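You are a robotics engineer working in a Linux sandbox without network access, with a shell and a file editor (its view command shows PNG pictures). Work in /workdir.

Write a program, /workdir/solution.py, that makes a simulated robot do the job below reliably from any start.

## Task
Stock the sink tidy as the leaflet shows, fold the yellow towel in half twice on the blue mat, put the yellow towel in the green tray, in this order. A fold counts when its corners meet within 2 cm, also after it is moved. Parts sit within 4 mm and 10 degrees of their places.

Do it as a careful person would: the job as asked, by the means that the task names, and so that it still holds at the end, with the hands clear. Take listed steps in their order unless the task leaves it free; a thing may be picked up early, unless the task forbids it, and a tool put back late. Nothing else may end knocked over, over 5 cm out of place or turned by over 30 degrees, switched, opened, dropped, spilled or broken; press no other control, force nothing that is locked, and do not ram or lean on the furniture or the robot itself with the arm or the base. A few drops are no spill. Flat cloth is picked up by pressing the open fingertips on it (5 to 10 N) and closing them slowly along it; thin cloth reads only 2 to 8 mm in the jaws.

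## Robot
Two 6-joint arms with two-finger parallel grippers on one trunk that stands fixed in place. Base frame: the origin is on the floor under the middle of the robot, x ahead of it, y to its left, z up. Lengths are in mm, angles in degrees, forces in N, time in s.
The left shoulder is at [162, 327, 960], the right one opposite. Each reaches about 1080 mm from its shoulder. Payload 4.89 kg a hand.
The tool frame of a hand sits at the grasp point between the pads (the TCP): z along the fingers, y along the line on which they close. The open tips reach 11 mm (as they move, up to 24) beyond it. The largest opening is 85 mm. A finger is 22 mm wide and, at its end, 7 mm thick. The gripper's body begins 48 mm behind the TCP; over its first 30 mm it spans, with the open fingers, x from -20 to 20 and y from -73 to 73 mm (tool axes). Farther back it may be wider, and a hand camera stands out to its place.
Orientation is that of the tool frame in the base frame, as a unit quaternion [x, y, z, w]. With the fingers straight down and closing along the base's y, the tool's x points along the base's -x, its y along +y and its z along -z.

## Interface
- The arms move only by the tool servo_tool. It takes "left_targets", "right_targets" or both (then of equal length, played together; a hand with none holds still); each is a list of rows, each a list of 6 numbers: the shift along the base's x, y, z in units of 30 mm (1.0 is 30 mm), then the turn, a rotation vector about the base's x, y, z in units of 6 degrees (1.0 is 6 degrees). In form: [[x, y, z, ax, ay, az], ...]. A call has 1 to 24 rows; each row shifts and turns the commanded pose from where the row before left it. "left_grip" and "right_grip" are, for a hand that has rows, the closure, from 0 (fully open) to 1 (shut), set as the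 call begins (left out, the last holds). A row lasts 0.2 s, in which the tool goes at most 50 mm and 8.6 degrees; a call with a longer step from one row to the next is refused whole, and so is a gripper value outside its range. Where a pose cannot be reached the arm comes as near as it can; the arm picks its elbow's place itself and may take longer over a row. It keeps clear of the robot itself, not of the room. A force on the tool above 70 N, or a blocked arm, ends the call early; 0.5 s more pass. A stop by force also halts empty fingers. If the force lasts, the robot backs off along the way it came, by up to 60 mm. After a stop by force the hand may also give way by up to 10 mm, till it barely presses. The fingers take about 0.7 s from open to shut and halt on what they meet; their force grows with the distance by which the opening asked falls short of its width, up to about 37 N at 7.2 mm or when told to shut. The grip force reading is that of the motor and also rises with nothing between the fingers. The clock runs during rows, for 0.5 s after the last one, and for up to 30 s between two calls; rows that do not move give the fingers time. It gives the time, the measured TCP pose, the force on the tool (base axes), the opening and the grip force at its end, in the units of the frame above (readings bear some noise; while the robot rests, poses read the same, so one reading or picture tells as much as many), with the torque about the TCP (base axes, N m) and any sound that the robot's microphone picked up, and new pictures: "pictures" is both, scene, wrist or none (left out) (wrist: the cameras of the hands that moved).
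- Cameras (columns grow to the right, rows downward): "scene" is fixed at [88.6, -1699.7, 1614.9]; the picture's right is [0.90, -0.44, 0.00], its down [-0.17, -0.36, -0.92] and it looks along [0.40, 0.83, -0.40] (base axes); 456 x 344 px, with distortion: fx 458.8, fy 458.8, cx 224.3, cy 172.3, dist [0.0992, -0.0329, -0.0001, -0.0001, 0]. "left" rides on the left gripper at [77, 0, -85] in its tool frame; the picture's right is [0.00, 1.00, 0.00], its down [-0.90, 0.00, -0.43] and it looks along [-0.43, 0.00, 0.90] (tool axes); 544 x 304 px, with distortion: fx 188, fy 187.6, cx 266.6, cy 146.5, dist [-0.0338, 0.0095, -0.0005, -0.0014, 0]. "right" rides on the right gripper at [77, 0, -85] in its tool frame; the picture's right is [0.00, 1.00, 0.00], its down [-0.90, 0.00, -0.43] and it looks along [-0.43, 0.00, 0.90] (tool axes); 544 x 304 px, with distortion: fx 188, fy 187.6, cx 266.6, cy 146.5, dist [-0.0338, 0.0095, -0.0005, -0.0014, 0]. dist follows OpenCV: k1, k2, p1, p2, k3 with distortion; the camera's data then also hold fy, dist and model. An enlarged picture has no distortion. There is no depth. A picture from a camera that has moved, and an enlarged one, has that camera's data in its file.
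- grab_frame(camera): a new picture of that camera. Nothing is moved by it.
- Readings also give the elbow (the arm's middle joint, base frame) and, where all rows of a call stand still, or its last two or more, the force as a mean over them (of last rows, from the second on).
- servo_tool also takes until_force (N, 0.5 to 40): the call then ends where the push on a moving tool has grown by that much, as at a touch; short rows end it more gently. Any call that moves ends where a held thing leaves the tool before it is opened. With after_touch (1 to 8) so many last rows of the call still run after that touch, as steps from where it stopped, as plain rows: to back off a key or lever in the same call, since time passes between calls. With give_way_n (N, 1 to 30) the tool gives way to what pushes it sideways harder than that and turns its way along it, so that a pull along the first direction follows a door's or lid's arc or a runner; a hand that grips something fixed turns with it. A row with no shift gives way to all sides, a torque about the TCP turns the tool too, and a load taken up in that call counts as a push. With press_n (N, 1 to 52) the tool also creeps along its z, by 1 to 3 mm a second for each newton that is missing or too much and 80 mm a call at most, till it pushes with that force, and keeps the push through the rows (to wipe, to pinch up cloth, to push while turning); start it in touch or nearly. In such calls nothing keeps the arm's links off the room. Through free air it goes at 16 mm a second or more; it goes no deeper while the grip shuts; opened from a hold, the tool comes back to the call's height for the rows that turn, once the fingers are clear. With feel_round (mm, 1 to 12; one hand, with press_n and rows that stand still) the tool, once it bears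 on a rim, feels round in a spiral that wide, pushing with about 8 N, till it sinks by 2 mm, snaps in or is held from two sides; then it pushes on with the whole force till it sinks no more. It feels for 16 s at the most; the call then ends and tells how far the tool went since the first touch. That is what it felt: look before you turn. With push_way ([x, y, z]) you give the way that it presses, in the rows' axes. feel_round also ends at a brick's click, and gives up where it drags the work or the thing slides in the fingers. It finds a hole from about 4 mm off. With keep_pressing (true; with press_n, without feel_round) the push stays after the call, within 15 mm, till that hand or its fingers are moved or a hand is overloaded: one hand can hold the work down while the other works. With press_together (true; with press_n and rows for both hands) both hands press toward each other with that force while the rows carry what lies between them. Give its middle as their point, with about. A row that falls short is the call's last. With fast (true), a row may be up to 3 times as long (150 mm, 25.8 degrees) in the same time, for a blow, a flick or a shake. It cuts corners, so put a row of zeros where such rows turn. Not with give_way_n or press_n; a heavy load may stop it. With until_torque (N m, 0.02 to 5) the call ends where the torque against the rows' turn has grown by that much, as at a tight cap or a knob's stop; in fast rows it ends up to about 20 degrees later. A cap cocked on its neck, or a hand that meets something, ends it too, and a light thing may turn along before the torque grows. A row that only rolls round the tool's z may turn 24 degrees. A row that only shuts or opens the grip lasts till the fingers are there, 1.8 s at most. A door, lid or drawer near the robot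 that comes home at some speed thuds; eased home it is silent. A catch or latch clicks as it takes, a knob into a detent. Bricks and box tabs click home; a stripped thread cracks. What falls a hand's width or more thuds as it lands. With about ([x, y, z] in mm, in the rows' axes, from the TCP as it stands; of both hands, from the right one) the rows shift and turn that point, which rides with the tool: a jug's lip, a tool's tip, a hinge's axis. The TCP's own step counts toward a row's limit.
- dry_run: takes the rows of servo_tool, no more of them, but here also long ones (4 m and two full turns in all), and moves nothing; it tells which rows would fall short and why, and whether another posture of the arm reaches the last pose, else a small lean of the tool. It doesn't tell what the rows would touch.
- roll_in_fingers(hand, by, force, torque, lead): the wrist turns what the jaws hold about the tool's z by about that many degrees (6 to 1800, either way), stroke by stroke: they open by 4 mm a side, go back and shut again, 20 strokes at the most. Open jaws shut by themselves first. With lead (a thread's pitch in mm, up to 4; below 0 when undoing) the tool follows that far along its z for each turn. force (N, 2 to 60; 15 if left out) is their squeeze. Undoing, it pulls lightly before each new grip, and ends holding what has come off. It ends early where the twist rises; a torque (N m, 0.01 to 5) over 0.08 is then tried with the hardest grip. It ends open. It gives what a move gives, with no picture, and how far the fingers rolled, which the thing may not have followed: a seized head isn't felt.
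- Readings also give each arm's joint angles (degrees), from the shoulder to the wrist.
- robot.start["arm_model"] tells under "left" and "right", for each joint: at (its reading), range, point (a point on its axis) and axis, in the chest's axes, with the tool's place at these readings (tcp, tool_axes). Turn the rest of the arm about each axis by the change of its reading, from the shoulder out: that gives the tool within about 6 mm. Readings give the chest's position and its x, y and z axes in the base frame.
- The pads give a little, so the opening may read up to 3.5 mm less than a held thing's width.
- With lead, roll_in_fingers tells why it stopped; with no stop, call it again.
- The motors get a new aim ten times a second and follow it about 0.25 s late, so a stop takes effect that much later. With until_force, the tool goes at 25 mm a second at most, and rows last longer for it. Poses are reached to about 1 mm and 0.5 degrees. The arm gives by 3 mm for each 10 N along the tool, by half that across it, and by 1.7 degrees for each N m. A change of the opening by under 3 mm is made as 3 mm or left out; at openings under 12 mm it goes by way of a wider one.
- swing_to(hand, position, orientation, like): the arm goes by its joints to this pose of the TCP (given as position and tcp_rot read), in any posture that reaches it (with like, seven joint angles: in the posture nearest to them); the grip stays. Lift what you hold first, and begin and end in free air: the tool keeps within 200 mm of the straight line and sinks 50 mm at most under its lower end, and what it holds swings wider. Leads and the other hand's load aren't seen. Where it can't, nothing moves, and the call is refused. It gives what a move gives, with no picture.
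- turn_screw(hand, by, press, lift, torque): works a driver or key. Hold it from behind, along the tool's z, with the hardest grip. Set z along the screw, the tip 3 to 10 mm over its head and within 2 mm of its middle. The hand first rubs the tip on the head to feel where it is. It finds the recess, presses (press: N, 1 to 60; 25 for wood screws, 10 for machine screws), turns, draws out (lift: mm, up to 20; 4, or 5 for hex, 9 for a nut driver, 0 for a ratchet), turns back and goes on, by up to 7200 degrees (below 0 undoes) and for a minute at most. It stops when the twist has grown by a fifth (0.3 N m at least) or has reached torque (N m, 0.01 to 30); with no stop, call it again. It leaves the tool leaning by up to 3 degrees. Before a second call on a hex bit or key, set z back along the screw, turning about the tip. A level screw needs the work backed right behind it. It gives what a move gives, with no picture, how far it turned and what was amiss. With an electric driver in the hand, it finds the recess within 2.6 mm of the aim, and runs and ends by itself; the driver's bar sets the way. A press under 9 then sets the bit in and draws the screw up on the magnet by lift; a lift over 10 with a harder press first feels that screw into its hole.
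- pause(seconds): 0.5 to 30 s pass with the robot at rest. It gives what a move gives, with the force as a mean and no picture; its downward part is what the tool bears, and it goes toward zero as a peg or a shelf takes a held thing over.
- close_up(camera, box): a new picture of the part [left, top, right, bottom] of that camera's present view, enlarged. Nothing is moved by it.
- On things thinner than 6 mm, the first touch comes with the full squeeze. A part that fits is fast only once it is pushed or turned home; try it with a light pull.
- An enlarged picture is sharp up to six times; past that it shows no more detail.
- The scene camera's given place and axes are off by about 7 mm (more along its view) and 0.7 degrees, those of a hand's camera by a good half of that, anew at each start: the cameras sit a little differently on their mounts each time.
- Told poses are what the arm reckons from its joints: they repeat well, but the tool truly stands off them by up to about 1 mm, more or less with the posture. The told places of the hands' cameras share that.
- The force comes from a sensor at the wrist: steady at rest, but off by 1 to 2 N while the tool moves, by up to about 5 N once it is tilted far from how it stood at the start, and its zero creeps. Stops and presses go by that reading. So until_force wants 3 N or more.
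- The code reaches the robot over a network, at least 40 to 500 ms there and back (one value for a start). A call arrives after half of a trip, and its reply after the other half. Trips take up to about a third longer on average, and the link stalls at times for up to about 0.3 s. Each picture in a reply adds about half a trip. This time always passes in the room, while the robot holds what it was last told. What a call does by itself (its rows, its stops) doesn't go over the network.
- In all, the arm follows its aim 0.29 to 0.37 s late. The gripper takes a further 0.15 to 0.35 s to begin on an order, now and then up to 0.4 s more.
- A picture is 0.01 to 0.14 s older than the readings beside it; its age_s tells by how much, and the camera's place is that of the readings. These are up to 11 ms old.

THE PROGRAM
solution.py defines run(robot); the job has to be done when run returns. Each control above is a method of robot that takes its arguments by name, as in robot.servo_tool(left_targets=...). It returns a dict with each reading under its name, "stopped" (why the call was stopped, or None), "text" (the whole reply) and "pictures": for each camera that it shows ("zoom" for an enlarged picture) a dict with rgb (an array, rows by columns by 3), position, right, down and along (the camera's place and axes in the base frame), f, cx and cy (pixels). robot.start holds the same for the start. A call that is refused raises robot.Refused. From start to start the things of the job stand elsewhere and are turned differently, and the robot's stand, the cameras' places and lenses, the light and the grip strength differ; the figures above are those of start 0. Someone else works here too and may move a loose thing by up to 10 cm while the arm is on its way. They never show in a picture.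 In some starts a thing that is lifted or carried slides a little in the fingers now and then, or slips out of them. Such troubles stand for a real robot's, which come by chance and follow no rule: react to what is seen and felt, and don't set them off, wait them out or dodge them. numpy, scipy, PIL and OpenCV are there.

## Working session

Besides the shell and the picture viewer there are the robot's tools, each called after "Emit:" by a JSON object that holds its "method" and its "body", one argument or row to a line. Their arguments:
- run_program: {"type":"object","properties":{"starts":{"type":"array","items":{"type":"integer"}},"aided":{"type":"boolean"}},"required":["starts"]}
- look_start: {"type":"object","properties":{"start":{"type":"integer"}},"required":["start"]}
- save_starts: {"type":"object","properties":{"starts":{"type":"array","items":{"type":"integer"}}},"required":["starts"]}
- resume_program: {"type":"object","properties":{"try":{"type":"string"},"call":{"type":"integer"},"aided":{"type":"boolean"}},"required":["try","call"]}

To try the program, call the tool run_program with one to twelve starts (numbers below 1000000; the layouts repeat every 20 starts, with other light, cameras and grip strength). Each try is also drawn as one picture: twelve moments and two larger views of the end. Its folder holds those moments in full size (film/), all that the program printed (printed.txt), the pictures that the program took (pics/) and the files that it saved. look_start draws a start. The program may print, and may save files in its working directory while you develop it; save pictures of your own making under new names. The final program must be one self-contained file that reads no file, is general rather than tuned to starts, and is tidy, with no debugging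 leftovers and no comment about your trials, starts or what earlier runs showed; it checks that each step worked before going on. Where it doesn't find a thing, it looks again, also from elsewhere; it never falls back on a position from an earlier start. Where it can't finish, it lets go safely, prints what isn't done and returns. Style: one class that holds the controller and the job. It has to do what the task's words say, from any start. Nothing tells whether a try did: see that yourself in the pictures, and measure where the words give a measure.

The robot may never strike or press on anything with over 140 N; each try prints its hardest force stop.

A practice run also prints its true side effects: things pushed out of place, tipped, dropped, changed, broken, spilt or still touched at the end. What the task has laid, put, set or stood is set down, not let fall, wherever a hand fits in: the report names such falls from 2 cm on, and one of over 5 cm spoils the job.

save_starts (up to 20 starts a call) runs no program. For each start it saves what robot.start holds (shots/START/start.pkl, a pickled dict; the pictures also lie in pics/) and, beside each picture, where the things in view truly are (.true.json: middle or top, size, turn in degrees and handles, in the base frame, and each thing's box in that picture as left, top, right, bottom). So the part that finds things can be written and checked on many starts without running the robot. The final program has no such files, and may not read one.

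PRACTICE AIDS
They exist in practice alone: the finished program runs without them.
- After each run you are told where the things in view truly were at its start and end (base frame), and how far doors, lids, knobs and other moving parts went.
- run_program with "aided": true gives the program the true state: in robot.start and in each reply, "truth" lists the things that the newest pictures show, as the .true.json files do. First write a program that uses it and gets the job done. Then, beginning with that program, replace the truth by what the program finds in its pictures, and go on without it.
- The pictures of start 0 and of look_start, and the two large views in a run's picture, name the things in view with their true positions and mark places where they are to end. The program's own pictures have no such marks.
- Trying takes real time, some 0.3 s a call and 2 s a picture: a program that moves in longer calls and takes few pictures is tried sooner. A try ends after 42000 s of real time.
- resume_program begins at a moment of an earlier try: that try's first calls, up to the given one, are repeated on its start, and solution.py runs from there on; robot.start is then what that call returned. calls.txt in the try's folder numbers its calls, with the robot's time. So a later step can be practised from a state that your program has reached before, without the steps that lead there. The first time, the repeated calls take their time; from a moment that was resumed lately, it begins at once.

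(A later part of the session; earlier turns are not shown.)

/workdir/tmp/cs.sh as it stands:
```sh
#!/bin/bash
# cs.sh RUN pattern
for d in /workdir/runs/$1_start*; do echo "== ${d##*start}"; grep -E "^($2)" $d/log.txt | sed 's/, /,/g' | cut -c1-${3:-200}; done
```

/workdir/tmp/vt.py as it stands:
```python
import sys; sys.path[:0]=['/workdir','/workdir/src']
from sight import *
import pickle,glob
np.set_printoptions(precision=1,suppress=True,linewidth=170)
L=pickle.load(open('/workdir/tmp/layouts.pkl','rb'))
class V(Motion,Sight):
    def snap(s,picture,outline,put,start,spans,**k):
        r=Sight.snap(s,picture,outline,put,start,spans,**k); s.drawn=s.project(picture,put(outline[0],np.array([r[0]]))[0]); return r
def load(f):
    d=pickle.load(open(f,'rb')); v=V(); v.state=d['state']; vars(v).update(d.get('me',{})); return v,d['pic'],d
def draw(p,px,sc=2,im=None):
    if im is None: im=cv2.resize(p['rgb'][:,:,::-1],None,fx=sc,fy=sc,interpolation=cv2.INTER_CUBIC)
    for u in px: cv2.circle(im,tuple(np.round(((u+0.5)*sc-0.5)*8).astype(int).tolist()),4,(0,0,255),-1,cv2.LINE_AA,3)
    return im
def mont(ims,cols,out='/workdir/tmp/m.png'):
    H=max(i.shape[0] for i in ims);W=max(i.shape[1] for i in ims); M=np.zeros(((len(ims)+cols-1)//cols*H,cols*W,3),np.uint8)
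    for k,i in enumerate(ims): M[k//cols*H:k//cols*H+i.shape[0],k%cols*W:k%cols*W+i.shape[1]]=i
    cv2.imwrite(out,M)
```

Emit:
{"method": "run_program", "body": {
  "starts": [200,201,202,203,204,205,207,209,211,215,216,218],
  "aided": true
}}

```text
start 200: the program ran to its end; ended at 190 s after 118 calls; force stops 0; side effects: kit towel is still touched; picture: runs/036_start200/film.png
truly, at the start (base frame, mm): white sink tidy middle [868.0, 110.0, 762.0], turned -85.0 degrees; small dish soap bottle middle [986.0, 213.0, 808.0], turned -85.0 degrees; wooden palm brush middle [908.0, 206.0, 775.0], turned 95.0 degrees; black sink stopper middle [835.0, 200.0, 760.0], turned 95.0 degrees; blue scouring block middle [773.0, 194.0, 765.0], turned -85.0 degrees; pink soap bar middle [718.0, 189.0, 764.0], turned -85.0 degrees; yellow towel middle [837.0, -178.0, 760.0], its own corners [[784.0, -105.0, 743.0], [948.0, -95.0, 742.0], [913.0, -183.0, 767.0], [741.0, -262.0, 741.0]], 25% lying open; blue mat top [860.0, -165.0, 740.0], turned -90.0 degrees; linen tray top [834.0, -457.0, 744.0], turned -68.0 degrees; green tray middle [834.0, -457.0, 754.0], turned -68.0 degrees
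truly, at the end (base frame, mm): white sink tidy middle [868.0, 110.0, 762.0], turned -85.0 degrees; small dish soap bottle middle [976.0, 120.0, 815.0], turned -85.0 degrees; wooden palm brush middle [914.0, 115.0, 782.0], turned 95.0 degrees; black sink stopper middle [855.0, 110.0, 767.0], turned 95.0 degrees; blue scouring block middle [802.0, 104.0, 772.0], turned -85.0 degrees; pink soap bar middle [752.0, 100.0, 771.0], turned -85.0 degrees; yellow towel middle [813.0, -166.0, 762.0], its own corners [[684.0, -65.0, 779.0], [923.0, -57.0, 742.0], [885.0, -149.0, 773.0], [740.0, -263.0, 741.0]], 29% lying open; linen tray top [834.0, -457.0, 744.0], turned -68.0 degrees; small brown tray middle [862.0, 160.0, 746.0], turned -85.0 degrees; green tray middle [834.0, -457.0, 754.0], turned -68.0 degrees; sink tidy leaflet middle [1151.0, 69.0, 873.0], turned -89.0 degrees
truly, parts that move: brown pizza box lid flap turns from 90 (shut) to 0 (open) degrees: 0 at the start, 0 to 0 on the way, 0 at the end; brown pizza box left lid wing turns from 90 (shut) to 0 (open) degrees: 0 at the start, 0 to 0 on the way, 0 at the end; brown pizza box lid turns from 90 (shut) to 0 (open) degrees: 0 at the start, 0 to 0 on the way, 0 at the end; brown pizza box right lid wing turns from 90 (shut) to 0 (open) degrees: 0 at the start, 0 to 0 on the way, 0 at the end
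the block is no longer where it was
the soap is no longer where it was
the soap is no longer where it was
~~~~~~~~~^^^^^^^^^^^^^^^^^^^^^
  File "/workdir/src/cloth.py", line 224, in take_first
    raise Trouble("no corner of the towel could be taken")
motion.Trouble: no corner of the towel could be taken

start 201: the program ran to its end; ended at 175 s after 100 calls; force stops 0; side effects: kit towel is still touched; picture: runs/036_start201/film.png
truly, at the start (base frame, mm): white sink tidy middle [856.0, 110.0, 762.0], turned -91.0 degrees; small dish soap bottle middle [985.0, 199.0, 808.0], turned -91.0 degrees; wooden palm brush middle [907.0, 201.0, 775.0], turned 89.0 degrees; black sink stopper middle [833.0, 202.0, 760.0], turned 89.0 degrees; blue scouring block middle [771.0, 203.0, 765.0], turned -91.0 degrees; pink soap bar middle [716.0, 204.0, 764.0], turned -91.0 degrees; yellow towel middle [837.0, -178.0, 760.0], its own corners [[784.0, -105.0, 743.0], [948.0, -95.0, 742.0], [913.0, -183.0, 767.0], [741.0, -262.0, 741.0]], 25% lying open; linen tray top [805.0, -458.0, 744.0], turned -75.0 degrees; green tray middle [805.0, -458.0, 754.0], turned -75.0 degrees
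truly, at the end (base frame, mm): white sink tidy middle [856.0, 110.0, 762.0], turned -91.0 degrees; small dish soap bottle middle [965.0, 108.0, 815.0], turned -91.0 degrees; wooden palm brush middle [902.0, 108.0, 782.0], turned 89.0 degrees; black sink stopper middle [843.0, 110.0, 767.0], turned 89.0 degrees; blue scouring block middle [790.0, 111.0, 772.0], turned -91.0 degrees; pink soap bar middle [740.0, 111.0, 771.0], turned -91.0 degrees; yellow towel middle [806.0, -163.0, 764.0], its own corners [[701.0, -69.0, 781.0], [925.0, -59.0, 742.0], [874.0, -139.0, 768.0], [741.0, -269.0, 741.0]], 32% lying open; blue mat top [860.0, -165.0, 740.0], turned -90.0 degrees; linen tray top [805.0, -458.0, 744.0], turned -75.0 degrees; green tray middle [805.0, -458.0, 754.0], turned -75.0 degrees; small brown tray middle [856.0, 160.0, 746.0], turned -91.0 degrees; pizza box leaflet middle [1219.0, -370.0, 873.0], turned -90.0 degrees
truly, parts that move: brown pizza box lid flap turns from 90 (shut) to 0 (open) degrees: 0 at the start, 0 to 0 on the way, 0 at the end; brown pizza box left lid wing turns from 90 (shut) to 0 (open) degrees: 0 at the start, 0 to 0 on the way, 0 at the end; brown pizza box lid turns from 90 (shut) to 0 (open) degrees: 0 at the start, 0 to 0 on the way, 0 at the end; brown pizza box right lid wing turns from 90 (shut) to 0 (open) degrees: 0 at the start, 0 to 0 on the way, 0 at the end
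~~~~~~~~~^^^^^^^^^^^^^^^^^^^^^
  File "/workdir/src/cloth.py", line 224, in take_first
    raise Trouble("no corner of the towel could be taken")
motion.Trouble: no corner of the towel could be taken

start 202: the program ran to its end; ended at 212 s after 100 calls; force stops 0; side effects: kit towel is still touched; picture: runs/036_start202/film.png
truly, at the start (base frame, mm): white sink tidy middle [844.0, 131.0, 762.0], turned -101.0 degrees; small dish soap bottle middle [986.0, 198.0, 808.0], turned -101.0 degrees; wooden palm brush middle [910.0, 212.0, 775.0], turned 79.0 degrees; black sink stopper middle [837.0, 226.0, 760.0], turned 79.0 degrees; blue scouring block middle [776.0, 238.0, 765.0], turned -101.0 degrees; pink soap bar middle [722.0, 248.0, 764.0], turned -101.0 degrees; yellow towel middle [837.0, -177.0, 760.0], its own corners [[784.0, -105.0, 743.0], [948.0, -94.0, 742.0], [913.0, -183.0, 767.0], [742.0, -261.0, 741.0]], 25% lying open; blue mat top [860.0, -165.0, 740.0], turned -90.0 degrees; linen tray top [798.0, -419.0, 744.0], turned -96.0 degrees; green tray middle [798.0, -419.0, 754.0], turned -96.0 degrees; small brown tray middle [853.0, 180.0, 746.0], turned -101.0 degrees
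truly, at the end (base frame, mm): white sink tidy middle [839.0, 129.0, 762.0], turned -101.0 degrees; small dish soap bottle middle [948.0, 110.0, 815.0], turned -101.0 degrees; wooden palm brush middle [884.0, 120.0, 782.0], turned 80.0 degrees; black sink stopper middle [825.0, 131.0, 767.0], turned 79.0 degrees; blue scouring block middle [774.0, 140.0, 772.0], turned -101.0 degrees; pink soap bar middle [725.0, 151.0, 771.0], turned -101.0 degrees; yellow towel middle [807.0, -162.0, 764.0], its own corners [[703.0, -68.0, 780.0], [926.0, -60.0, 742.0], [874.0, -138.0, 767.0], [741.0, -268.0, 741.0]], 32% lying open; linen tray top [798.0, -419.0, 744.0], turned -96.0 degrees; small brown tray middle [853.0, 180.0, 746.0], turned -101.0 degrees; green tray middle [798.0, -419.0, 754.0], turned -96.0 degrees
~~~~~~~~~^^^^^^^^^^^^^^^^^^^^^
  File "/workdir/src/cloth.py", line 224, in take_first
    raise Trouble("no corner of the towel could be taken")
motion.Trouble: no corner of the towel could be taken

start 203: the program ran to its end; ended at 204 s after 107 calls; force stops 0; side effects: none; picture: runs/036_start203/film.png
truly, at the start (base frame, mm): white sink tidy middle [442.0, -69.0, 762.0], turned 0.0 degrees; small dish soap bottle middle [350.0, 58.0, 808.0], turned 0.0 degrees; wooden palm brush middle [350.0, -20.0, 775.0], turned 180.0 degrees; black sink stopper middle [350.0, -94.0, 760.0], turned 180.0 degrees; blue scouring block middle [350.0, -156.0, 765.0], turned 0.0 degrees; pink soap bar middle [350.0, -211.0, 764.0], turned 0.0 degrees; yellow towel middle [728.0, -13.0, 760.0], its own corners [[655.0, -66.0, 743.0], [645.0, 98.0, 742.0], [733.0, 63.0, 767.0], [812.0, -109.0, 741.0]], 25% lying open; blue mat top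 [715.0, 10.0, 740.0], turned 0.0 degrees; linen tray top [1021.0, 18.0, 744.0], turned 26.0 degrees; sink tidy leaflet middle [452.0, 335.0, 873.0], turned 8.0 degrees; small brown tray middle [392.0, -70.0, 746.0], turned 0.0 degrees
truly, at the end (base frame, mm): white sink tidy middle [442.0, -69.0, 762.0], turned 0.0 degrees; small dish soap bottle middle [380.0, 57.0, 781.0], turned 17.0 degrees; wooden palm brush middle [350.0, -20.0, 775.0], turned 180.0 degrees; black sink stopper middle [350.0, -94.0, 760.0], turned 180.0 degrees; blue scouring block middle [350.0, -156.0, 765.0], turned 0.0 degrees; pink soap bar middle [350.0, -211.0, 764.0], turned 0.0 degrees; yellow towel middle [688.0, -158.0, 719.0], its own corners [[552.0, 24.0, 741.0], [793.0, 8.0, 741.0], [801.0, -280.0, 611.0], [571.0, -239.0, 616.0]], 61% lying open; blue mat top [715.0, 10.0, 740.0], turned 0.0 degrees; linen tray top [1021.0, 18.0, 744.0], turned 26.0 degrees; sink tidy leaflet middle [452.0, 335.0, 873.0], turned 8.0 degrees; small brown tray middle [392.0, -70.0, 746.0], turned 0.0 degrees
a move ended early: stopped in row 6 (right hand): the held thing left the tool; the commanded pose is now the measured one
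the bottle is no longer where it was
the bottle was not gripped
the bottle was not gripped
ock_tidy()
                     ~~~~~~~~~~~~^^
  File "/workdir/src/tidy.py", line 174, in stock_tidy
    raise Trouble(f"the {name} is not in the tidy")
motion.Trouble: the bottle is not in the tidy

    ~~~~~~~~~~~~~~^^^^^^^^^^^^^^^^^^^^^^^^^^^^^^^^^
  File "/workdir/src/cloth.py", line 369, in take_edge
    raise Trouble("the towel does not lie flat")
motion.Trouble: the towel does not lie flat

start 204: the program ran to its end; ended at 161 s after 99 calls; force stops 0; side effects: kit towel is still touched; picture: runs/036_start204/film.png
truly, at the start (base frame, mm): white sink tidy middle [815.0, 54.0, 762.0], turned -89.0 degrees; small dish soap bottle middle [940.0, 148.0, 808.0], turned -89.0 degrees; wooden palm brush middle [862.0, 147.0, 775.0], turned 91.0 degrees; black sink stopper middle [788.0, 146.0, 760.0], turned 91.0 degrees; blue scouring block middle [726.0, 145.0, 765.0], turned -89.0 degrees; pink soap bar middle [671.0, 144.0, 764.0], turned -89.0 degrees; yellow towel middle [837.0, -228.0, 760.0], its own corners [[784.0, -155.0, 743.0], [948.0, -145.0, 742.0], [913.0, -233.0, 767.0], [741.0, -312.0, 741.0]], 25% lying open; linen tray top [854.0, -522.0, 744.0], turned -90.0 degrees; small brown tray middle [813.0, 104.0, 746.0], turned -89.0 degrees
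truly, at the end (base frame, mm): white sink tidy middle [815.0, 54.0, 762.0], turned -89.0 degrees; small dish soap bottle middle [923.0, 56.0, 815.0], turned -90.0 degrees; wooden palm brush middle [860.0, 55.0, 782.0], turned 91.0 degrees; black sink stopper middle [802.0, 54.0, 767.0], turned 91.0 degrees; blue scouring block middle [749.0, 53.0, 772.0], turned -90.0 degrees; pink soap bar middle [698.0, 52.0, 771.0], turned -89.0 degrees; yellow towel middle [798.0, -203.0, 763.0], its own corners [[707.0, -122.0, 782.0], [910.0, -91.0, 742.0], [863.0, -177.0, 772.0], [740.0, -321.0, 741.0]], 32% lying open; linen tray top [854.0, -522.0, 744.0], turned -90.0 degrees; small brown tray middle [813.0, 104.0, 746.0], turned -89.0 degrees; green tray middle [854.0, -522.0, 754.0], turned -90.0 degrees; sink tidy leaflet middle [1184.0, 43.0, 873.0], turned -91.0 degrees
~~~~~~~~~^^^^^^^^^^^^^^^^^^^^^
  File "/workdir/src/cloth.py", line 224, in take_first
    raise Trouble("no corner of the towel could be taken")
motion.Trouble: no corner of the towel could be taken

start 205: the program ran to its end; ended at 225 s after 109 calls; force stops 0; side effects: kit towel is still touched; picture: runs/036_start205/film.png
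truly, at the start (base frame, mm): white sink tidy middle [838.0, 20.0, 762.0], turned -87.0 degrees; small dish soap bottle middle [960.0, 118.0, 808.0], turned -87.0 degrees; wooden palm brush middle [882.0, 114.0, 775.0], turned 93.0 degrees; black sink stopper middle [808.0, 110.0, 760.0], turned 93.0 degrees; blue scouring block middle [747.0, 107.0, 765.0], turned -87.0 degrees; pink soap bar middle [692.0, 104.0, 764.0], turned -87.0 degrees; yellow towel middle [837.0, -277.0, 760.0], its own corners [[784.0, -205.0, 743.0], [948.0, -194.0, 742.0], [913.0, -283.0, 767.0], [742.0, -361.0, 741.0]], 25% lying open; linen tray top [819.0, -536.0, 744.0], turned -114.0 degrees; green tray middle [819.0, -536.0, 754.0], turned -114.0 degrees; small brown tray middle [835.0, 70.0, 746.0], turned -87.0 degrees
truly, at the end (base frame, mm): white sink tidy middle [838.0, 20.0, 762.0], turned -87.0 degrees; small dish soap bottle middle [948.0, 26.0, 815.0], turned -87.0 degrees; wooden palm brush middle [885.0, 22.0, 782.0], turned 92.0 degrees; black sink stopper middle [825.0, 20.0, 767.0], turned 93.0 degrees; blue scouring block middle [772.0, 16.0, 772.0], turned -86.0 degrees; pink soap bar middle [722.0, 14.0, 771.0], turned -87.0 degrees; yellow towel middle [781.0, -225.0, 765.0], its own corners [[705.0, -170.0, 781.0], [873.0, -97.0, 742.0], [850.0, -207.0, 774.0], [738.0, -358.0, 741.0]], 29% lying open; linen tray top [819.0, -536.0, 744.0], turned -114.0 degrees; small brown tray middle [835.0, 70.0, 746.0], turned -87.0 degrees; green tray middle [819.0, -536.0, 754.0], turned -114.0 degrees; sink tidy leaflet middle [1189.0, 5.0, 873.0], turned -93.0 degrees
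truly, parts that move: brown pizza box lid flap turns from 90 (shut) to 0 (open) degrees: 0 at the start, 0 to 0 on the way, 0 at the end; brown pizza box left lid wing turns from 90 (shut) to 0 (open) degrees: 0 at the start, 0 to 0 on the way, 0 at the end; brown pizza box lid turns from 90 (shut) to 0 (open) degrees: 0 at the start, 0 to 0 on the way, 0 at the end; brown pizza box right lid wing turns from 90 (shut) to 0 (open) degrees: 0 at the start, 0 to 0 on the way, 0 at the end
a move ended early: stopped in row 1 (left hand): the held thing left the tool; the commanded pose is now the measured one
~~~~~~~~~^^^^^^^^^^^^^^^^^^^^^
  File "/workdir/src/cloth.py", line 224, in take_first
    raise Trouble("no corner of the towel could be taken")
motion.Trouble: no corner of the towel could be taken

start 207: the program ran to its end; ended at 223 s after 119 calls; force stops 0; side effects: kit towel is still touched; picture: runs/036_start207/film.png
truly, at the start (base frame, mm): white sink tidy middle [795.0, 109.0, 762.0], turned -93.0 degrees; small dish soap bottle middle [927.0, 195.0, 808.0], turned -93.0 degrees; wooden palm brush middle [849.0, 199.0, 775.0], turned 87.0 degrees; black sink stopper middle [775.0, 203.0, 760.0], turned 87.0 degrees; blue scouring block middle [713.0, 206.0, 765.0], turned -93.0 degrees; pink soap bar middle [658.0, 209.0, 764.0], turned -93.0 degrees; yellow towel middle [837.0, -177.0, 760.0], its own corners [[784.0, -105.0, 743.0], [948.0, -94.0, 742.0], [913.0, -183.0, 767.0], [742.0, -261.0, 741.0]], 25% lying open; linen tray top [922.0, -434.0, 744.0], turned -69.0 degrees; green tray middle [922.0, -434.0, 754.0], turned -69.0 degrees; small brown tray middle [797.0, 159.0, 746.0], turned -93.0 degrees
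truly, at the end (base frame, mm): white sink tidy middle [795.0, 109.0, 762.0], turned -93.0 degrees; small dish soap bottle middle [904.0, 103.0, 815.0], turned -90.0 degrees; wooden palm brush middle [841.0, 107.0, 782.0], turned 90.0 degrees; black sink stopper middle [784.0, 109.0, 767.0], turned 81.0 degrees; blue scouring block middle [731.0, 113.0, 772.0], turned -93.0 degrees; pink soap bar middle [680.0, 115.0, 771.0], turned -93.0 degrees; yellow towel middle [803.0, -160.0, 762.0], its own corners [[713.0, -67.0, 775.0], [901.0, -41.0, 742.0], [873.0, -136.0, 769.0], [740.0, -270.0, 741.0]], 29% lying open; linen tray top [922.0, -434.0, 744.0], turned -69.0 degrees; small brown tray middle [797.0, 159.0, 746.0], turned -93.0 degrees; green tray middle [922.0, -434.0, 754.0], turned -69.0 degrees; sink tidy leaflet middle [1164.0, 90.0, 873.0], turned -80.0 degrees
the brush slipped out of the fingers
a move ended early: stopped in row 10 (left hand): the force on the tool changed by as much as was asked; the commanded pose now lies on the row's line, as far along as the tool got
~~~~~~~~~^^^^^^^^^^^^^^^^^^^^^
  File "/workdir/src/cloth.py", line 224, in take_first
    raise Trouble("no corner of the towel could be taken")
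motion.Trouble: no corner of the towel could be taken

start 209: the program ran to its end; ended at 67 s after 38 calls; force stops 0; side effects: none; picture: runs/036_start209/film.png
truly, at the start (base frame, mm): white sink tidy middle [825.0, 176.0, 762.0], turned -85.0 degrees; small dish soap bottle middle [942.0, 280.0, 808.0], turned -85.0 degrees; wooden palm brush middle [865.0, 272.0, 775.0], turned 95.0 degrees; black sink stopper middle [791.0, 265.0, 760.0], turned 95.0 degrees; blue scouring block middle [729.0, 259.0, 765.0], turned -85.0 degrees; pink soap bar middle [674.0, 254.0, 764.0], turned -85.0 degrees; yellow towel middle [837.0, -128.0, 760.0], its own corners [[784.0, -55.0, 743.0], [948.0, -45.0, 742.0], [913.0, -133.0, 767.0], [741.0, -212.0, 741.0]], 25% lying open; linen tray top [814.0, -485.0, 744.0], turned -88.0 degrees; small brown tray middle [819.0, 226.0, 746.0], turned -85.0 degrees
truly, at the end (base frame, mm): white sink tidy middle [825.0, 176.0, 762.0], turned -85.0 degrees; small dish soap bottle middle [942.0, 280.0, 808.0], turned -85.0 degrees; wooden palm brush middle [865.0, 272.0, 775.0], turned 95.0 degrees; black sink stopper middle [791.0, 265.0, 760.0], turned 95.0 degrees; blue scouring block middle [729.0, 259.0, 765.0], turned -85.0 degrees; pink soap bar middle [674.0, 254.0, 764.0], turned -85.0 degrees; yellow towel middle [839.0, -128.0, 760.0], its own corners [[784.0, -55.0, 741.0], [965.0, -39.0, 741.0], [914.0, -137.0, 766.0], [741.0, -212.0, 741.0]], 27% lying open; blue mat top [860.0, -115.0, 740.0], turned -90.0 degrees; linen tray top [814.0, -485.0, 744.0], turned -88.0 degrees; small brown tray middle [819.0, 226.0, 746.0], turned -85.0 degrees
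 ~~~~~~~~~~~~~^^^^^^^^^^
  File "/workdir/src/tidy.py", line 37, in overview
    raise Trouble("the tidy or one of its parts was not found")
motion.Trouble: the tidy or one of its parts was not found

~~~~~~~~~~~~~^^^^^^^^^^^^^^^^^^
  File "/workdir/src/cloth.py", line 274, in take_second
    raise Trouble("the towel slipped out of the fingers")
motion.Trouble: the towel slipped out of the fingers

start 211: the program ran to its end; ended at 192 s after 112 calls; force stops 0; side effects: kit towel is still touched; picture: runs/036_start211/film.png
truly, at the start (base frame, mm): white sink tidy middle [829.0, 105.0, 762.0], turned -84.0 degrees; small dish soap bottle middle [946.0, 209.0, 808.0], turned -84.0 degrees; wooden palm brush middle [868.0, 202.0, 775.0], turned 96.0 degrees; black sink stopper middle [795.0, 194.0, 760.0], turned 96.0 degrees; blue scouring block middle [733.0, 188.0, 765.0], turned -84.0 degrees; pink soap bar middle [678.0, 182.0, 764.0], turned -84.0 degrees; yellow towel middle [837.0, -177.0, 760.0], its own corners [[784.0, -105.0, 743.0], [948.0, -94.0, 742.0], [913.0, -183.0, 767.0], [742.0, -261.0, 741.0]], 25% lying open; linen tray top [792.0, -416.0, 744.0], turned -105.0 degrees; green tray middle [792.0, -416.0, 754.0], turned -105.0 degrees
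truly, at the end (base frame, mm): white sink tidy middle [829.0, 105.0, 762.0], turned -84.0 degrees; small dish soap bottle middle [936.0, 116.0, 815.0], turned -84.0 degrees; wooden palm brush middle [875.0, 110.0, 782.0], turned 96.0 degrees; black sink stopper middle [816.0, 104.0, 767.0], turned 96.0 degrees; blue scouring block middle [763.0, 99.0, 772.0], turned -84.0 degrees; pink soap bar middle [678.0, 182.0, 764.0], turned -84.0 degrees; yellow towel middle [806.0, -161.0, 764.0], its own corners [[703.0, -67.0, 781.0], [924.0, -58.0, 742.0], [873.0, -137.0, 767.0], [742.0, -270.0, 741.0]], 32% lying open; linen tray top [792.0, -416.0, 744.0], turned -105.0 degrees; small brown tray middle [823.0, 155.0, 746.0], turned -84.0 degrees; green tray middle [792.0, -416.0, 754.0], turned -105.0 degrees; sink tidy leaflet middle [1156.0, 101.0, 873.0], turned -90.0 degrees
truly, parts that move: brown pizza box left lid wing turns from 90 (shut) to 0 (open) degrees: 0 at the start, 0 to 0 on the way, 0 at the end; brown pizza box lid flap turns from 90 (shut) to 0 (open) degrees: 0 at the start, 0 to 0 on the way, 0 at the end; brown pizza box lid turns from 90 (shut) to 0 (open) degrees: 0 at the start, 0 to 0 on the way, 0 at the end; brown pizza box right lid wing turns from 90 (shut) to 0 (open) degrees: 0 at the start, 0 to 0 on the way, 0 at the end
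the brush is no longer where it was
the soap is no longer where it was
the soap is no longer where it was
the soap is no longer where it was
the soap is no longer where it was
stock_tidy()
                     ~~~~~~~~~~~~^^
  File "/workdir/src/tidy.py", line 174, in stock_tidy
    raise Trouble(f"the {name} is not in the tidy")
motion.Trouble: the soap is not in the tidy

~~~~~~~~~^^^^^^^^^^^^^^^^^^^^^
  File "/workdir/src/cloth.py", line 224, in take_first
    raise Trouble("no corner of the towel could be taken")
motion.Trouble: no corner of the towel could be taken

start 215: the program ran to its end; ended at 154 s after 99 calls; force stops 0; side effects: kit towel is still touched; picture: runs/036_start215/film.png
truly, at the start (base frame, mm): white sink tidy middle [804.0, 208.0, 762.0], turned -97.0 degrees; small dish soap bottle middle [941.0, 284.0, 808.0], turned -97.0 degrees; wooden palm brush middle [864.0, 294.0, 775.0], turned 83.0 degrees; black sink stopper middle [790.0, 303.0, 760.0], turned 83.0 degrees; blue scouring block middle [729.0, 310.0, 765.0], turned -97.0 degrees; pink soap bar middle [674.0, 317.0, 764.0], turned -97.0 degrees; yellow towel middle [837.0, -77.0, 760.0], its own corners [[784.0, -5.0, 743.0], [948.0, 5.0, 742.0], [917.0, -87.0, 762.0], [742.0, -161.0, 741.0]], 25% lying open; linen tray top [882.0, -304.0, 744.0], turned -114.0 degrees; small brown tray middle [809.0, 258.0, 746.0], turned -97.0 degrees
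truly, at the end (base frame, mm): white sink tidy middle [804.0, 208.0, 762.0], turned -97.0 degrees; small dish soap bottle middle [913.0, 195.0, 815.0], turned -98.0 degrees; wooden palm brush middle [850.0, 203.0, 782.0], turned 83.0 degrees; black sink stopper middle [791.0, 210.0, 767.0], turned 83.0 degrees; blue scouring block middle [740.0, 216.0, 772.0], turned -97.0 degrees; pink soap bar middle [688.0, 223.0, 771.0], turned -97.0 degrees; yellow towel middle [804.0, -60.0, 765.0], its own corners [[701.0, 32.0, 781.0], [924.0, 44.0, 742.0], [877.0, -41.0, 767.0], [738.0, -165.0, 741.0]], 32% lying open; blue mat top [860.0, -65.0, 740.0], turned -90.0 degrees; linen tray top [882.0, -304.0, 744.0], turned -114.0 degrees; small brown tray middle [809.0, 258.0, 746.0], turned -97.0 degrees; green tray middle [882.0, -304.0, 754.0], turned -114.0 degrees; sink tidy leaflet middle [1160.0, 189.0, 873.0], turned -87.0 degrees
truly, parts that move: brown pizza box left lid wing turns from 90 (shut) to 0 (open) degrees: 0 at the start, 0 to 0 on the way, 0 at the end; brown pizza box lid flap turns from 90 (shut) to 0 (open) degrees: 0 at the start, 0 to 0 on the way, 0 at the end; brown pizza box lid turns from 90 (shut) to 0 (open) degrees: 0 at the start, 0 to 0 on the way, 0 at the end; brown pizza box right lid wing turns from 90 (shut) to 0 (open) degrees: 0 at the start, 0 to 0 on the way, 0 at the end
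~~~~~~~~~^^^^^^^^^^^^^^^^^^^^^
  File "/workdir/src/cloth.py", line 224, in take_first
    raise Trouble("no corner of the towel could be taken")
motion.Trouble: no corner of the towel could be taken

start 216: the program ran to its end; ended at 178 s after 105 calls; force stops 0; side effects: kit towel is still touched; picture: runs/036_start216/film.png
truly, at the start (base frame, mm): white sink tidy middle [842.0, 25.0, 762.0], turned -79.0 degrees; small dish soap bottle middle [950.0, 138.0, 808.0], turned -79.0 degrees; wooden palm brush middle [873.0, 124.0, 775.0], turned 101.0 degrees; black sink stopper middle [801.0, 110.0, 760.0], turned 101.0 degrees; blue scouring block middle [740.0, 99.0, 765.0], turned -79.0 degrees; pink soap bar middle [686.0, 89.0, 764.0], turned -79.0 degrees; yellow towel middle [837.0, -277.0, 760.0], its own corners [[784.0, -205.0, 743.0], [948.0, -194.0, 742.0], [913.0, -283.0, 767.0], [742.0, -361.0, 741.0]], 25% lying open; linen tray top [815.0, -530.0, 744.0], turned -87.0 degrees; small brown tray middle [832.0, 74.0, 746.0], turned -79.0 degrees; green tray middle [815.0, -530.0, 754.0], turned -87.0 degrees
truly, at the end (base frame, mm): white sink tidy middle [840.0, 23.0, 762.0], turned -79.0 degrees; small dish soap bottle middle [946.0, 43.0, 815.0], turned -80.0 degrees; wooden palm brush middle [885.0, 32.0, 782.0], turned 103.0 degrees; black sink stopper middle [827.0, 20.0, 767.0], turned 106.0 degrees; blue scouring block middle [781.0, 12.0, 777.0], turned -80.0 degrees; pink soap bar middle [685.0, 89.0, 764.0], turned -79.0 degrees; yellow towel middle [780.0, -225.0, 765.0], its own corners [[699.0, -168.0, 780.0], [868.0, -101.0, 742.0], [852.0, -204.0, 772.0], [739.0, -358.0, 741.0]], 28%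 lying open; linen tray top [815.0, -530.0, 744.0], turned -87.0 degrees; small brown tray middle [832.0, 73.0, 746.0], turned -79.0 degrees; green tray middle [815.0, -530.0, 754.0], turned -87.0 degrees; sink tidy leaflet middle [1141.0, -25.0, 873.0], turned -93.0 degrees
truly, parts that move: brown pizza box lid flap turns from 90 (shut) to 0 (open) degrees: 0 at the start, 0 to 0 on the way, 0 at the end; brown pizza box left lid wing turns from 90 (shut) to 0 (open) degrees: 0 at the start, 0 to 0 on the way, 0 at the end; brown pizza box lid turns from 90 (shut) to 0 (open) degrees: 0 at the start, 0 to 0 on the way, 0 at the end; brown pizza box right lid wing turns from 90 (shut) to 0 (open) degrees: 0 at the start, 0 to 0 on the way, 0 at the end
the block is no longer where it was
the block is no longer where it was
the block is no longer where it was
tock_tidy()
                     ~~~~~~~~~~~~^^
  File "/workdir/src/tidy.py", line 174, in stock_tidy
    raise Trouble(f"the {name} is not in the tidy")
motion.Trouble: the block is not in the tidy

~~~~~~~~~^^^^^^^^^^^^^^^^^^^^^
  File "/workdir/src/cloth.py", line 224, in take_first
    raise Trouble("no corner of the towel could be taken")
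motion.Trouble: no corner of the towel could be taken

start 218: the program ran to its end; ended at 371 s after 193 calls; force stops 0; side effects: kit towel is still touched; picture: runs/036_start218/film.png
truly, at the start (base frame, mm): white sink tidy middle [431.0, -6.0, 762.0], turned 3.0 degrees; small dish soap bottle middle [332.0, 116.0, 808.0], turned 3.0 degrees; wooden palm brush middle [336.0, 38.0, 775.0], turned -177.0 degrees; black sink stopper middle [340.0, -35.0, 760.0], turned -177.0 degrees; blue scouring block middle [343.0, -97.0, 765.0], turned 3.0 degrees; pink soap bar middle [346.0, -152.0, 764.0], turned 3.0 degrees; yellow towel middle [728.0, -13.0, 760.0], its own corners [[655.0, -66.0, 743.0], [645.0, 98.0, 742.0], [733.0, 63.0, 767.0], [812.0, -109.0, 741.0]], 25% lying open; blue mat top [715.0, 10.0, 740.0], turned 0.0 degrees; linen tray top [1025.0, 1.0, 744.0], turned -13.0 degrees; sink tidy leaflet middle [453.0, 357.0, 873.0], turned -3.0 degrees; small brown tray middle [381.0, -9.0, 746.0], turned 3.0 degrees
truly, at the end (base frame, mm): white sink tidy middle [429.0, -9.0, 762.0], turned 3.0 degrees; small dish soap bottle middle [423.0, 99.0, 815.0], turned 4.0 degrees; wooden palm brush middle [427.0, 36.0, 782.0], turned -176.0 degrees; black sink stopper middle [430.0, -23.0, 767.0], turned -177.0 degrees; blue scouring block middle [431.0, -75.0, 772.0], turned 3.0 degrees; pink soap bar middle [435.0, -125.0, 771.0], turned 3.0 degrees; yellow towel middle [629.0, -84.0, 797.0], its own corners [[650.0, 43.0, 745.0], [668.0, -21.0, 895.0], [660.0, -13.0, 884.0], [712.0, -21.0, 741.0]], 23% lying open; blue mat top [715.0, 10.0, 740.0], turned 0.0 degrees; linen tray top [1025.0, 1.0, 744.0], turned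 -13.0 degrees; small brown tray middle [380.0, -10.0, 746.0], turned 3.0 degrees; green tray middle [1025.0, 1.0, 754.0], turned -13.0 degrees; sink tidy leaflet middle [453.0, 357.0, 873.0], turned -3.0 degrees
the brush is no longer where it was
^^^^^^^^^^^^^^^^^^^^^^^^^^^^^^^^
  File "/workdir/src/cloth.py", line 404, in fold
    raise Trouble("the towel's lower half did not lie flat")
motion.Trouble: the towel's lower half did not lie flat
```

```bash
cd /workdir; ls runs/036_start200 | wc -l; tmp/cs.sh 036 'CLOTH|PINCH|TAUT|TIP take_other' 170
```

```text
46
== 200
CLOTH 153.1 97
TIP take_other l ([163,19],-11,46) [(0,[-1,0,2])]
PINCH (36,2.5) {'l': ([173,11,1],[-10,-1,-8],11.9)} t 172.1 call 110
== 201
CLOTH 130.3 79
TIP take_other l ([161,5],-8,42) [(0,[-1,1,2])]
PINCH (36,2.5) {'l': ([170,-3,2],[-8,-1,-8],2.8)} t 153.4 call 92
== 202
CLOTH 168.1 80
TIP take_other l ([165,0],-6,43) [(0,[-1,1,2])]
PINCH (36,2.5) {'l': ([175,-7,1],[-6,-1,-8],2.5)} t 192.1 call 93
== 203
CLOTH 125.4 66
TIP take_other r False [(0,[2,15,2])]
PINCH (36,2.5) {'l': ([318,0,5],[71,11,9],2.3)} t 150.4 call 82
PINCH (36,2.5) {'r': ([138,-52,1],[69,-7,3],1.7)} t 175.4 call 95
TAUT 368 [2.7,-1.8] [(1,[4,1,2]),(2,[-5,0,-13])]
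== 204
CLOTH 123.6 79
TIP take_other l ([162,13],-10,45) [(0,[-2,1,2])]
PINCH (36,2.5) {'l': ([175,5,1],[-9,3,-9],3.2)} t 144.4 call 92
== 205
CLOTH 179.6 89
TIP take_other l ([164,-2],-9,43) [(0,[0,1,2])]
PINCH (36,2.5) {'l': ([184,-11,3],[-8,11,-10],6.5)} t 205.2 call 102
== 207
CLOTH 180.8 99
TIP take_other l ([161,8],-14,44) [(0,[-1,1,2])]
PINCH (36,2.5) {'l': ([171,0,5],[-14,-2,-8],13.6)} t 204.7 call 112
== 209
CLOTH 25.6 19
TIP take_other l False [(0,[0,11,2])]
PINCH (36,2.5) {'r': ([317,19,3],[176,15,-9],0.7)} t 57.8 call 35
== 211
CLOTH 154.4 92
TIP take_other l ([161,16],-7,40) [(0,[-1,0,2])]
PINCH (36,2.5) {'l': ([171,9,0],[-7,-1,-8],2.4)} t 174.6 call 105
== 215
CLOTH 119.1 79
TIP take_other l ([165,-1],-7,40) [(0,[-1,0,2])]
PINCH (36,2.5) {'l': ([175,-8,1],[-7,-1,-8],2.1)} t 137.9 call 92
== 216
CLOTH 142.4 85
TIP take_other l ([163,22],-11,42) [(0,[-3,1,2])]
PINCH (36,2.5) {'l': ([183,12,4],[-10,15,-11],6.0)} t 161.5 call 98
== 218
CLOTH 162.2 86
TIP take_other r False [(0,[1,14,2])]
PINCH (36,2.5) {'l': ([315,-3,4],[70,11,9],2.9)} t 191.2 call 102
PINCH (36,2.5) {'r': ([109,-44,2],[103,-8,-2],1.9)} t 219.4 call 115
TAUT 365 [2.6,-2.4] [(1,[-4,0,3]),(2,[5,-1,-6])]
PINCH (36,2.5) {'l': ([223,136,2],[1,0,-8],2.4),'r': ([229,-132,0],[2,1,-8],2.9)} t 269.6 call 138
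PINCH (56,5) {'l': ([226,-133,1],[-42,-7,-8],4.1),'r': ([76,-142,1],[48,-7,7],2.9)} t 333.9 call 172
```

```bash
cd /workdir/tmp; python wm.py 036 201,205,218 'spread_out:0,take_other:0,take_first:0' 3 170 0.75 220 20 && cp m.png m_a.png
```

```text
(no output)
```

View /workdir/tmp/m_a.png

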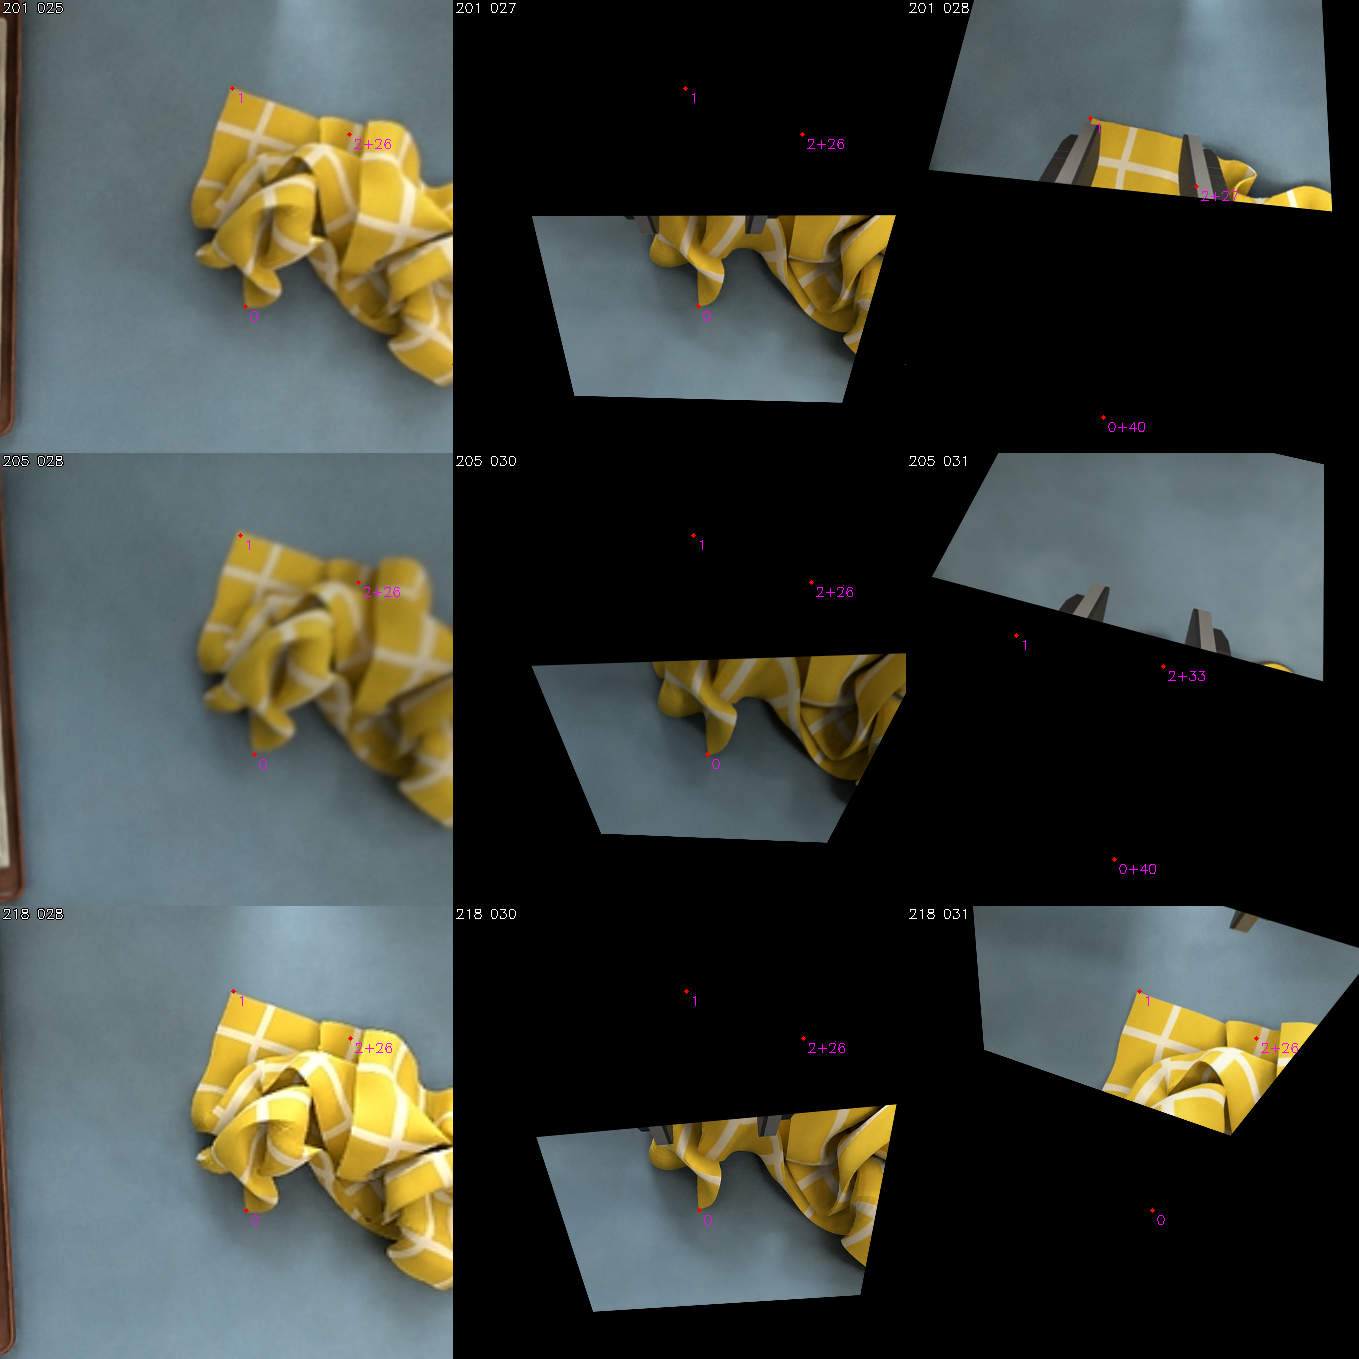

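```bash
cd /workdir; for s in 203 207; do echo == $s; grep -vE "mount|^ pic" runs/036_start$s/log.txt | sed 's/, /,/g' | sed -n '/^survey/,/^CLOTH/p' | grep -nE "TOOK|!|jaws|mv (carry|lower|insert|leave|take)|SEATED|part (bottle|brush)" | cut -c1-170 | head -34; done
```

```text
== 203
5:   part bottle [-1.5,-1.5,-0.1] score 0.58 0.39
6:   part brush [-1.4,-1.8,-0.1] score 0.82 0.34
11:   part bottle [-0.8,-0.9,-0.1] score 0.52 0.25
12:  mv take 22.9 {'r': [351,57,878,90,0,0]} [('r',[95,335])] ap 229 err [0.7] gap [85.3,62.1] 
13:  mv take 26.7 {'r': [351,57,806,90,0,0]} [('r',[47,337])] ap 229 err [0.7] gap [85.3,62.1] 
14:  jaws 37 [(42.3,13.7)]
15:TOOK bottle (0,0) 42.3 13.7
16:   ! 31.0 stopped in row 6 (right hand): the held thing left the tool; the comma []
17:  mv carry 31.0 {'r': [444,38,852,90,0,0]} [('r',[47,309])] ap 231 err [10.3] gap [85.3,37.1] stopped in row 6 (right hand): the held 
18:  jaws 62 [(62.3,0.0)]
21:   part bottle None score 0.33 0.13
22:   part brush [-1.3,-1.6,-0.1] score 0.84 0.42
28:   part bottle None score 0.32 0.07
29:   part brush [-1.8,-2.5,-0.1] score 0.75 0.44
35:   part bottle [-20.9,-8.0,-3.1] score 0.44 0.17
36:   part brush [-1.3,-2.7,-0.1] score 0.95 0.41
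41:   part bottle None score 0.45 0.04
42:  jaws 62 [(62.3,0.1)]
45:   part bottle None score 0.33 0.13
46:   part brush [-1.4,-1.8,-0.1] score 0.84 0.42
52:   part bottle None score 0.33 0.07
53:   part brush [-2.0,-2.5,-0.1] score 0.76 0.43
59:   part bottle [7.7,-17.1,-3.0] score 0.44 0.06
60:   part brush [-1.4,-2.3,0.0] score 0.96 0.42
65:   part bottle [-9.5,-5.3,-3.0] score 0.66 0.07
67:   part bottle [-13.9,-4.9,-3.0] score 0.53 0.06
68:  mv take 83.0 {'r': [400,39,879,90,0,0]} [('r',[88,320])] ap 272 err [0.6] gap [85.3,62.3] 
69:  mv take 86.8 {'r': [400,39,806,90,0,0]} [('r',[30,326])] ap 276 err [0.8] gap [85.3,62.3] 
70:  jaws 37 [(37.1,0.2)]
71:  jaws 62 [(62.3,0.0)]
74:   part bottle None score 0.36 0.05
75:   part brush [-1.6,-1.8,0.1] score 0.83 0.42
81:   part bottle None score 0.35 0.04
82:   part brush [-1.6,-2.1,0.1] score 0.75 0.45
== 207
5:   part bottle [0.1,-1.4,-0.1] score 0.57 0.42
6:   part brush [0.2,-1.7,-0.1] score 0.91 0.31
11:   part bottle [0.2,-1.2,-0.1] score 0.47 0.22
12:  mv take 26.5 {'l': [928,194,879,-3,6,0]} [('l',[95,35])] ap 444 err [0.9] gap [62.4,85.2] 
13:  mv take 30.5 {'l': [928,194,807,-3,6,0]} [('l',[46,37])] ap 443 err [1.2] gap [62.4,85.2] 
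14:  jaws 37 [(42.4,12.4)]
15:TOOK bottle (0,6) 42.4 12.4
16:  mv carry 36.7 {'l': [905,102,853,-3,6,0]} [('l',[46,37])] ap 426 err [0.5] gap [42.4,85.2] 
18:  mv insert 38.5 {'l': [905,103,853,-3,6,0]} [('l',[78,36])] ap 426 err [0.5] gap [42.4,85.2] 
19:  mv lower 40.2 {'l': [905,103,836,-3,6,0]} [('l',[61,39])] ap 426 err [0.8] gap [42.4,85.2] 
20:   ! 43.0 stopped in row 9 (left hand): the force on the tool changed by as much []
21:  mv lower 43.0 {'l': [905,103,812,-3,6,0]} [('l',[37,38])] ap 426 err [5.1] gap [42.4,85.2] stopped in row 9 (left hand): the force 
22:  jaws 54 [(54.0,0.0)]
23:  mv leave 46.6 {'l': [906,102,899,-3,6,0]} [('l',[43,25])] ap 426 err [0.4] gap [54.0,85.2] 
24:   part bottle [-0.0,-0.7,-3.1] score 0.42 0.23
25:SEATED bottle True [-0.4,-0.3] [751.0,879.0] 0 t 46.6
27:   part brush [-0.4,-1.0,-0.1] score 0.92 0.24
28:  mv take 52.4 {'l': [849,198,810,-3,0,0]} [('l',[34,99])] ap 441 err [0.7] gap [67.2,85.2] 
29:  mv take 55.4 {'l': [849,198,763,-3,0,0]} [('l',[18,99])] ap 441 err [0.8] gap [67.2,85.2] 
30:  jaws 42 [(49.2,19.5)]
31:TOOK brush (0,0) 49.2 19.5
32:  mv carry 61.3 {'l': [841,106,793,-3,0,0]} [('l',[15,79])] ap 424 err [1.3] gap [38.8,85.2] 
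33:  jaws 67 [(66.8,0.0)]
36:   part brush [2.7,-10.8,-2.1] score 0.86 0.26
41:   part brush [7.7,-10.1,-2.1] score 0.8 0.12
42:  mv take 75.9 {'l': [845,92,812,-3,0,0]} [('l',[19,67])] ap 421 err [0.7] gap [67.2,85.2] 
43:   ! 78.9 stopped in row 10 (left hand): the force on the tool changed by as muc []
44:  mv take 78.9 {'l': [845,92,763,-3,0,0]} [('l',[4,68])] ap 421 err [12.1] gap [67.6,85.2] stopped in row 10 (left hand): the force
45:  jaws 67 [(67.6,0.7)]
48:   part brush [2.5,-7.1,-3.4] score 0.92 0.28
53:   part brush [-3.1,-1.0,-3.4] score 0.83 0.21
55:   part brush [-3.4,-0.7,-3.4] score 0.83 0.2
56:  mv take 96.2 {'l': [839,107,812,-3,0,0]} [('l',[28,78])] ap 423 err [0.6] gap [67.2,85.2] 
57:  mv take 99.2 {'l': [839,107,763,-3,0,0]} [('l',[4,77])] ap 424 err [0.7] gap [67.2,85.2] 
```

```bash
cd /workdir; for s in 200 209 211 216 218; do echo == $s; grep -E -B1 "part .* None|tidy None|SEATED.*False" runs/036_start$s/log.txt | grep -v "^--" | sed 's/, /,/g' | cut -c1-120 | head -14; done; grep -h "   part" runs/036_start*/log.txt | awk '{n=$2; s=$(NF-1); c=$NF; k[n]++; if(!(n in ms)||s+c<ms[n])ms[n]=s+c; sum[n]+=s; sc[n]+=c} END{for(n in k) print n,k[n],sum[n]/k[n],sc[n]/k[n],ms[n]}'
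```

```text
== 200
 pic 018_takel call 54
   part block None score 0.08 0.34
 pic 024_takel call 73
   part soap None score 0.47 0.13
 pic 027_takel call 79
   part soap None score 0.46 0.2
== 209
   part block [0.3,1.1,-0.6] score 0.8 0.32
   part soap None score 0.3 0.17
   part block [-0.2,1.1,-1.3] score 0.76 0.31
   part soap None score 0.27 0.16
   part block [-0.6,0.4,0.4] score 0.78 0.38
   part soap None score 0.31 0.12
== 211
 pic 012_takel call 28
   part brush None score 0.15 0.02
 pic 024_takel call 73
   part soap None score 0.39 0.16
 pic 027_takel call 79
   part soap None score 0.47 0.14
 pic 030_takel call 85
   part soap None score 0.47 0.15
 pic 033_takel call 91
   part soap None score 0.48 0.16
== 216
 pic 020_seatedl call 67
   part block None score 0.33 0.32
SEATED block False [4.0,0.5] [751.0,803.0] 28 t 109.0
 pic 023_takel call 72
   part block None score 0.34 0.2
 pic 026_takel call 78
   part block None score 0.38 0.24
 pic 029_takel call 84
   part block None score 0.39 0.22
== 218
 pic 012_taker call 28
   part brush None score 0.0 -0.02
block 57 0.798246 0.321053 0.42
stopper 47 0.697872 0.455745 0.75
brush 52 0.823846 0.295769 -0.02
bottle 49 0.506327 0.21551 0.39
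soap 59 0.676441 0.469661 0.43
```

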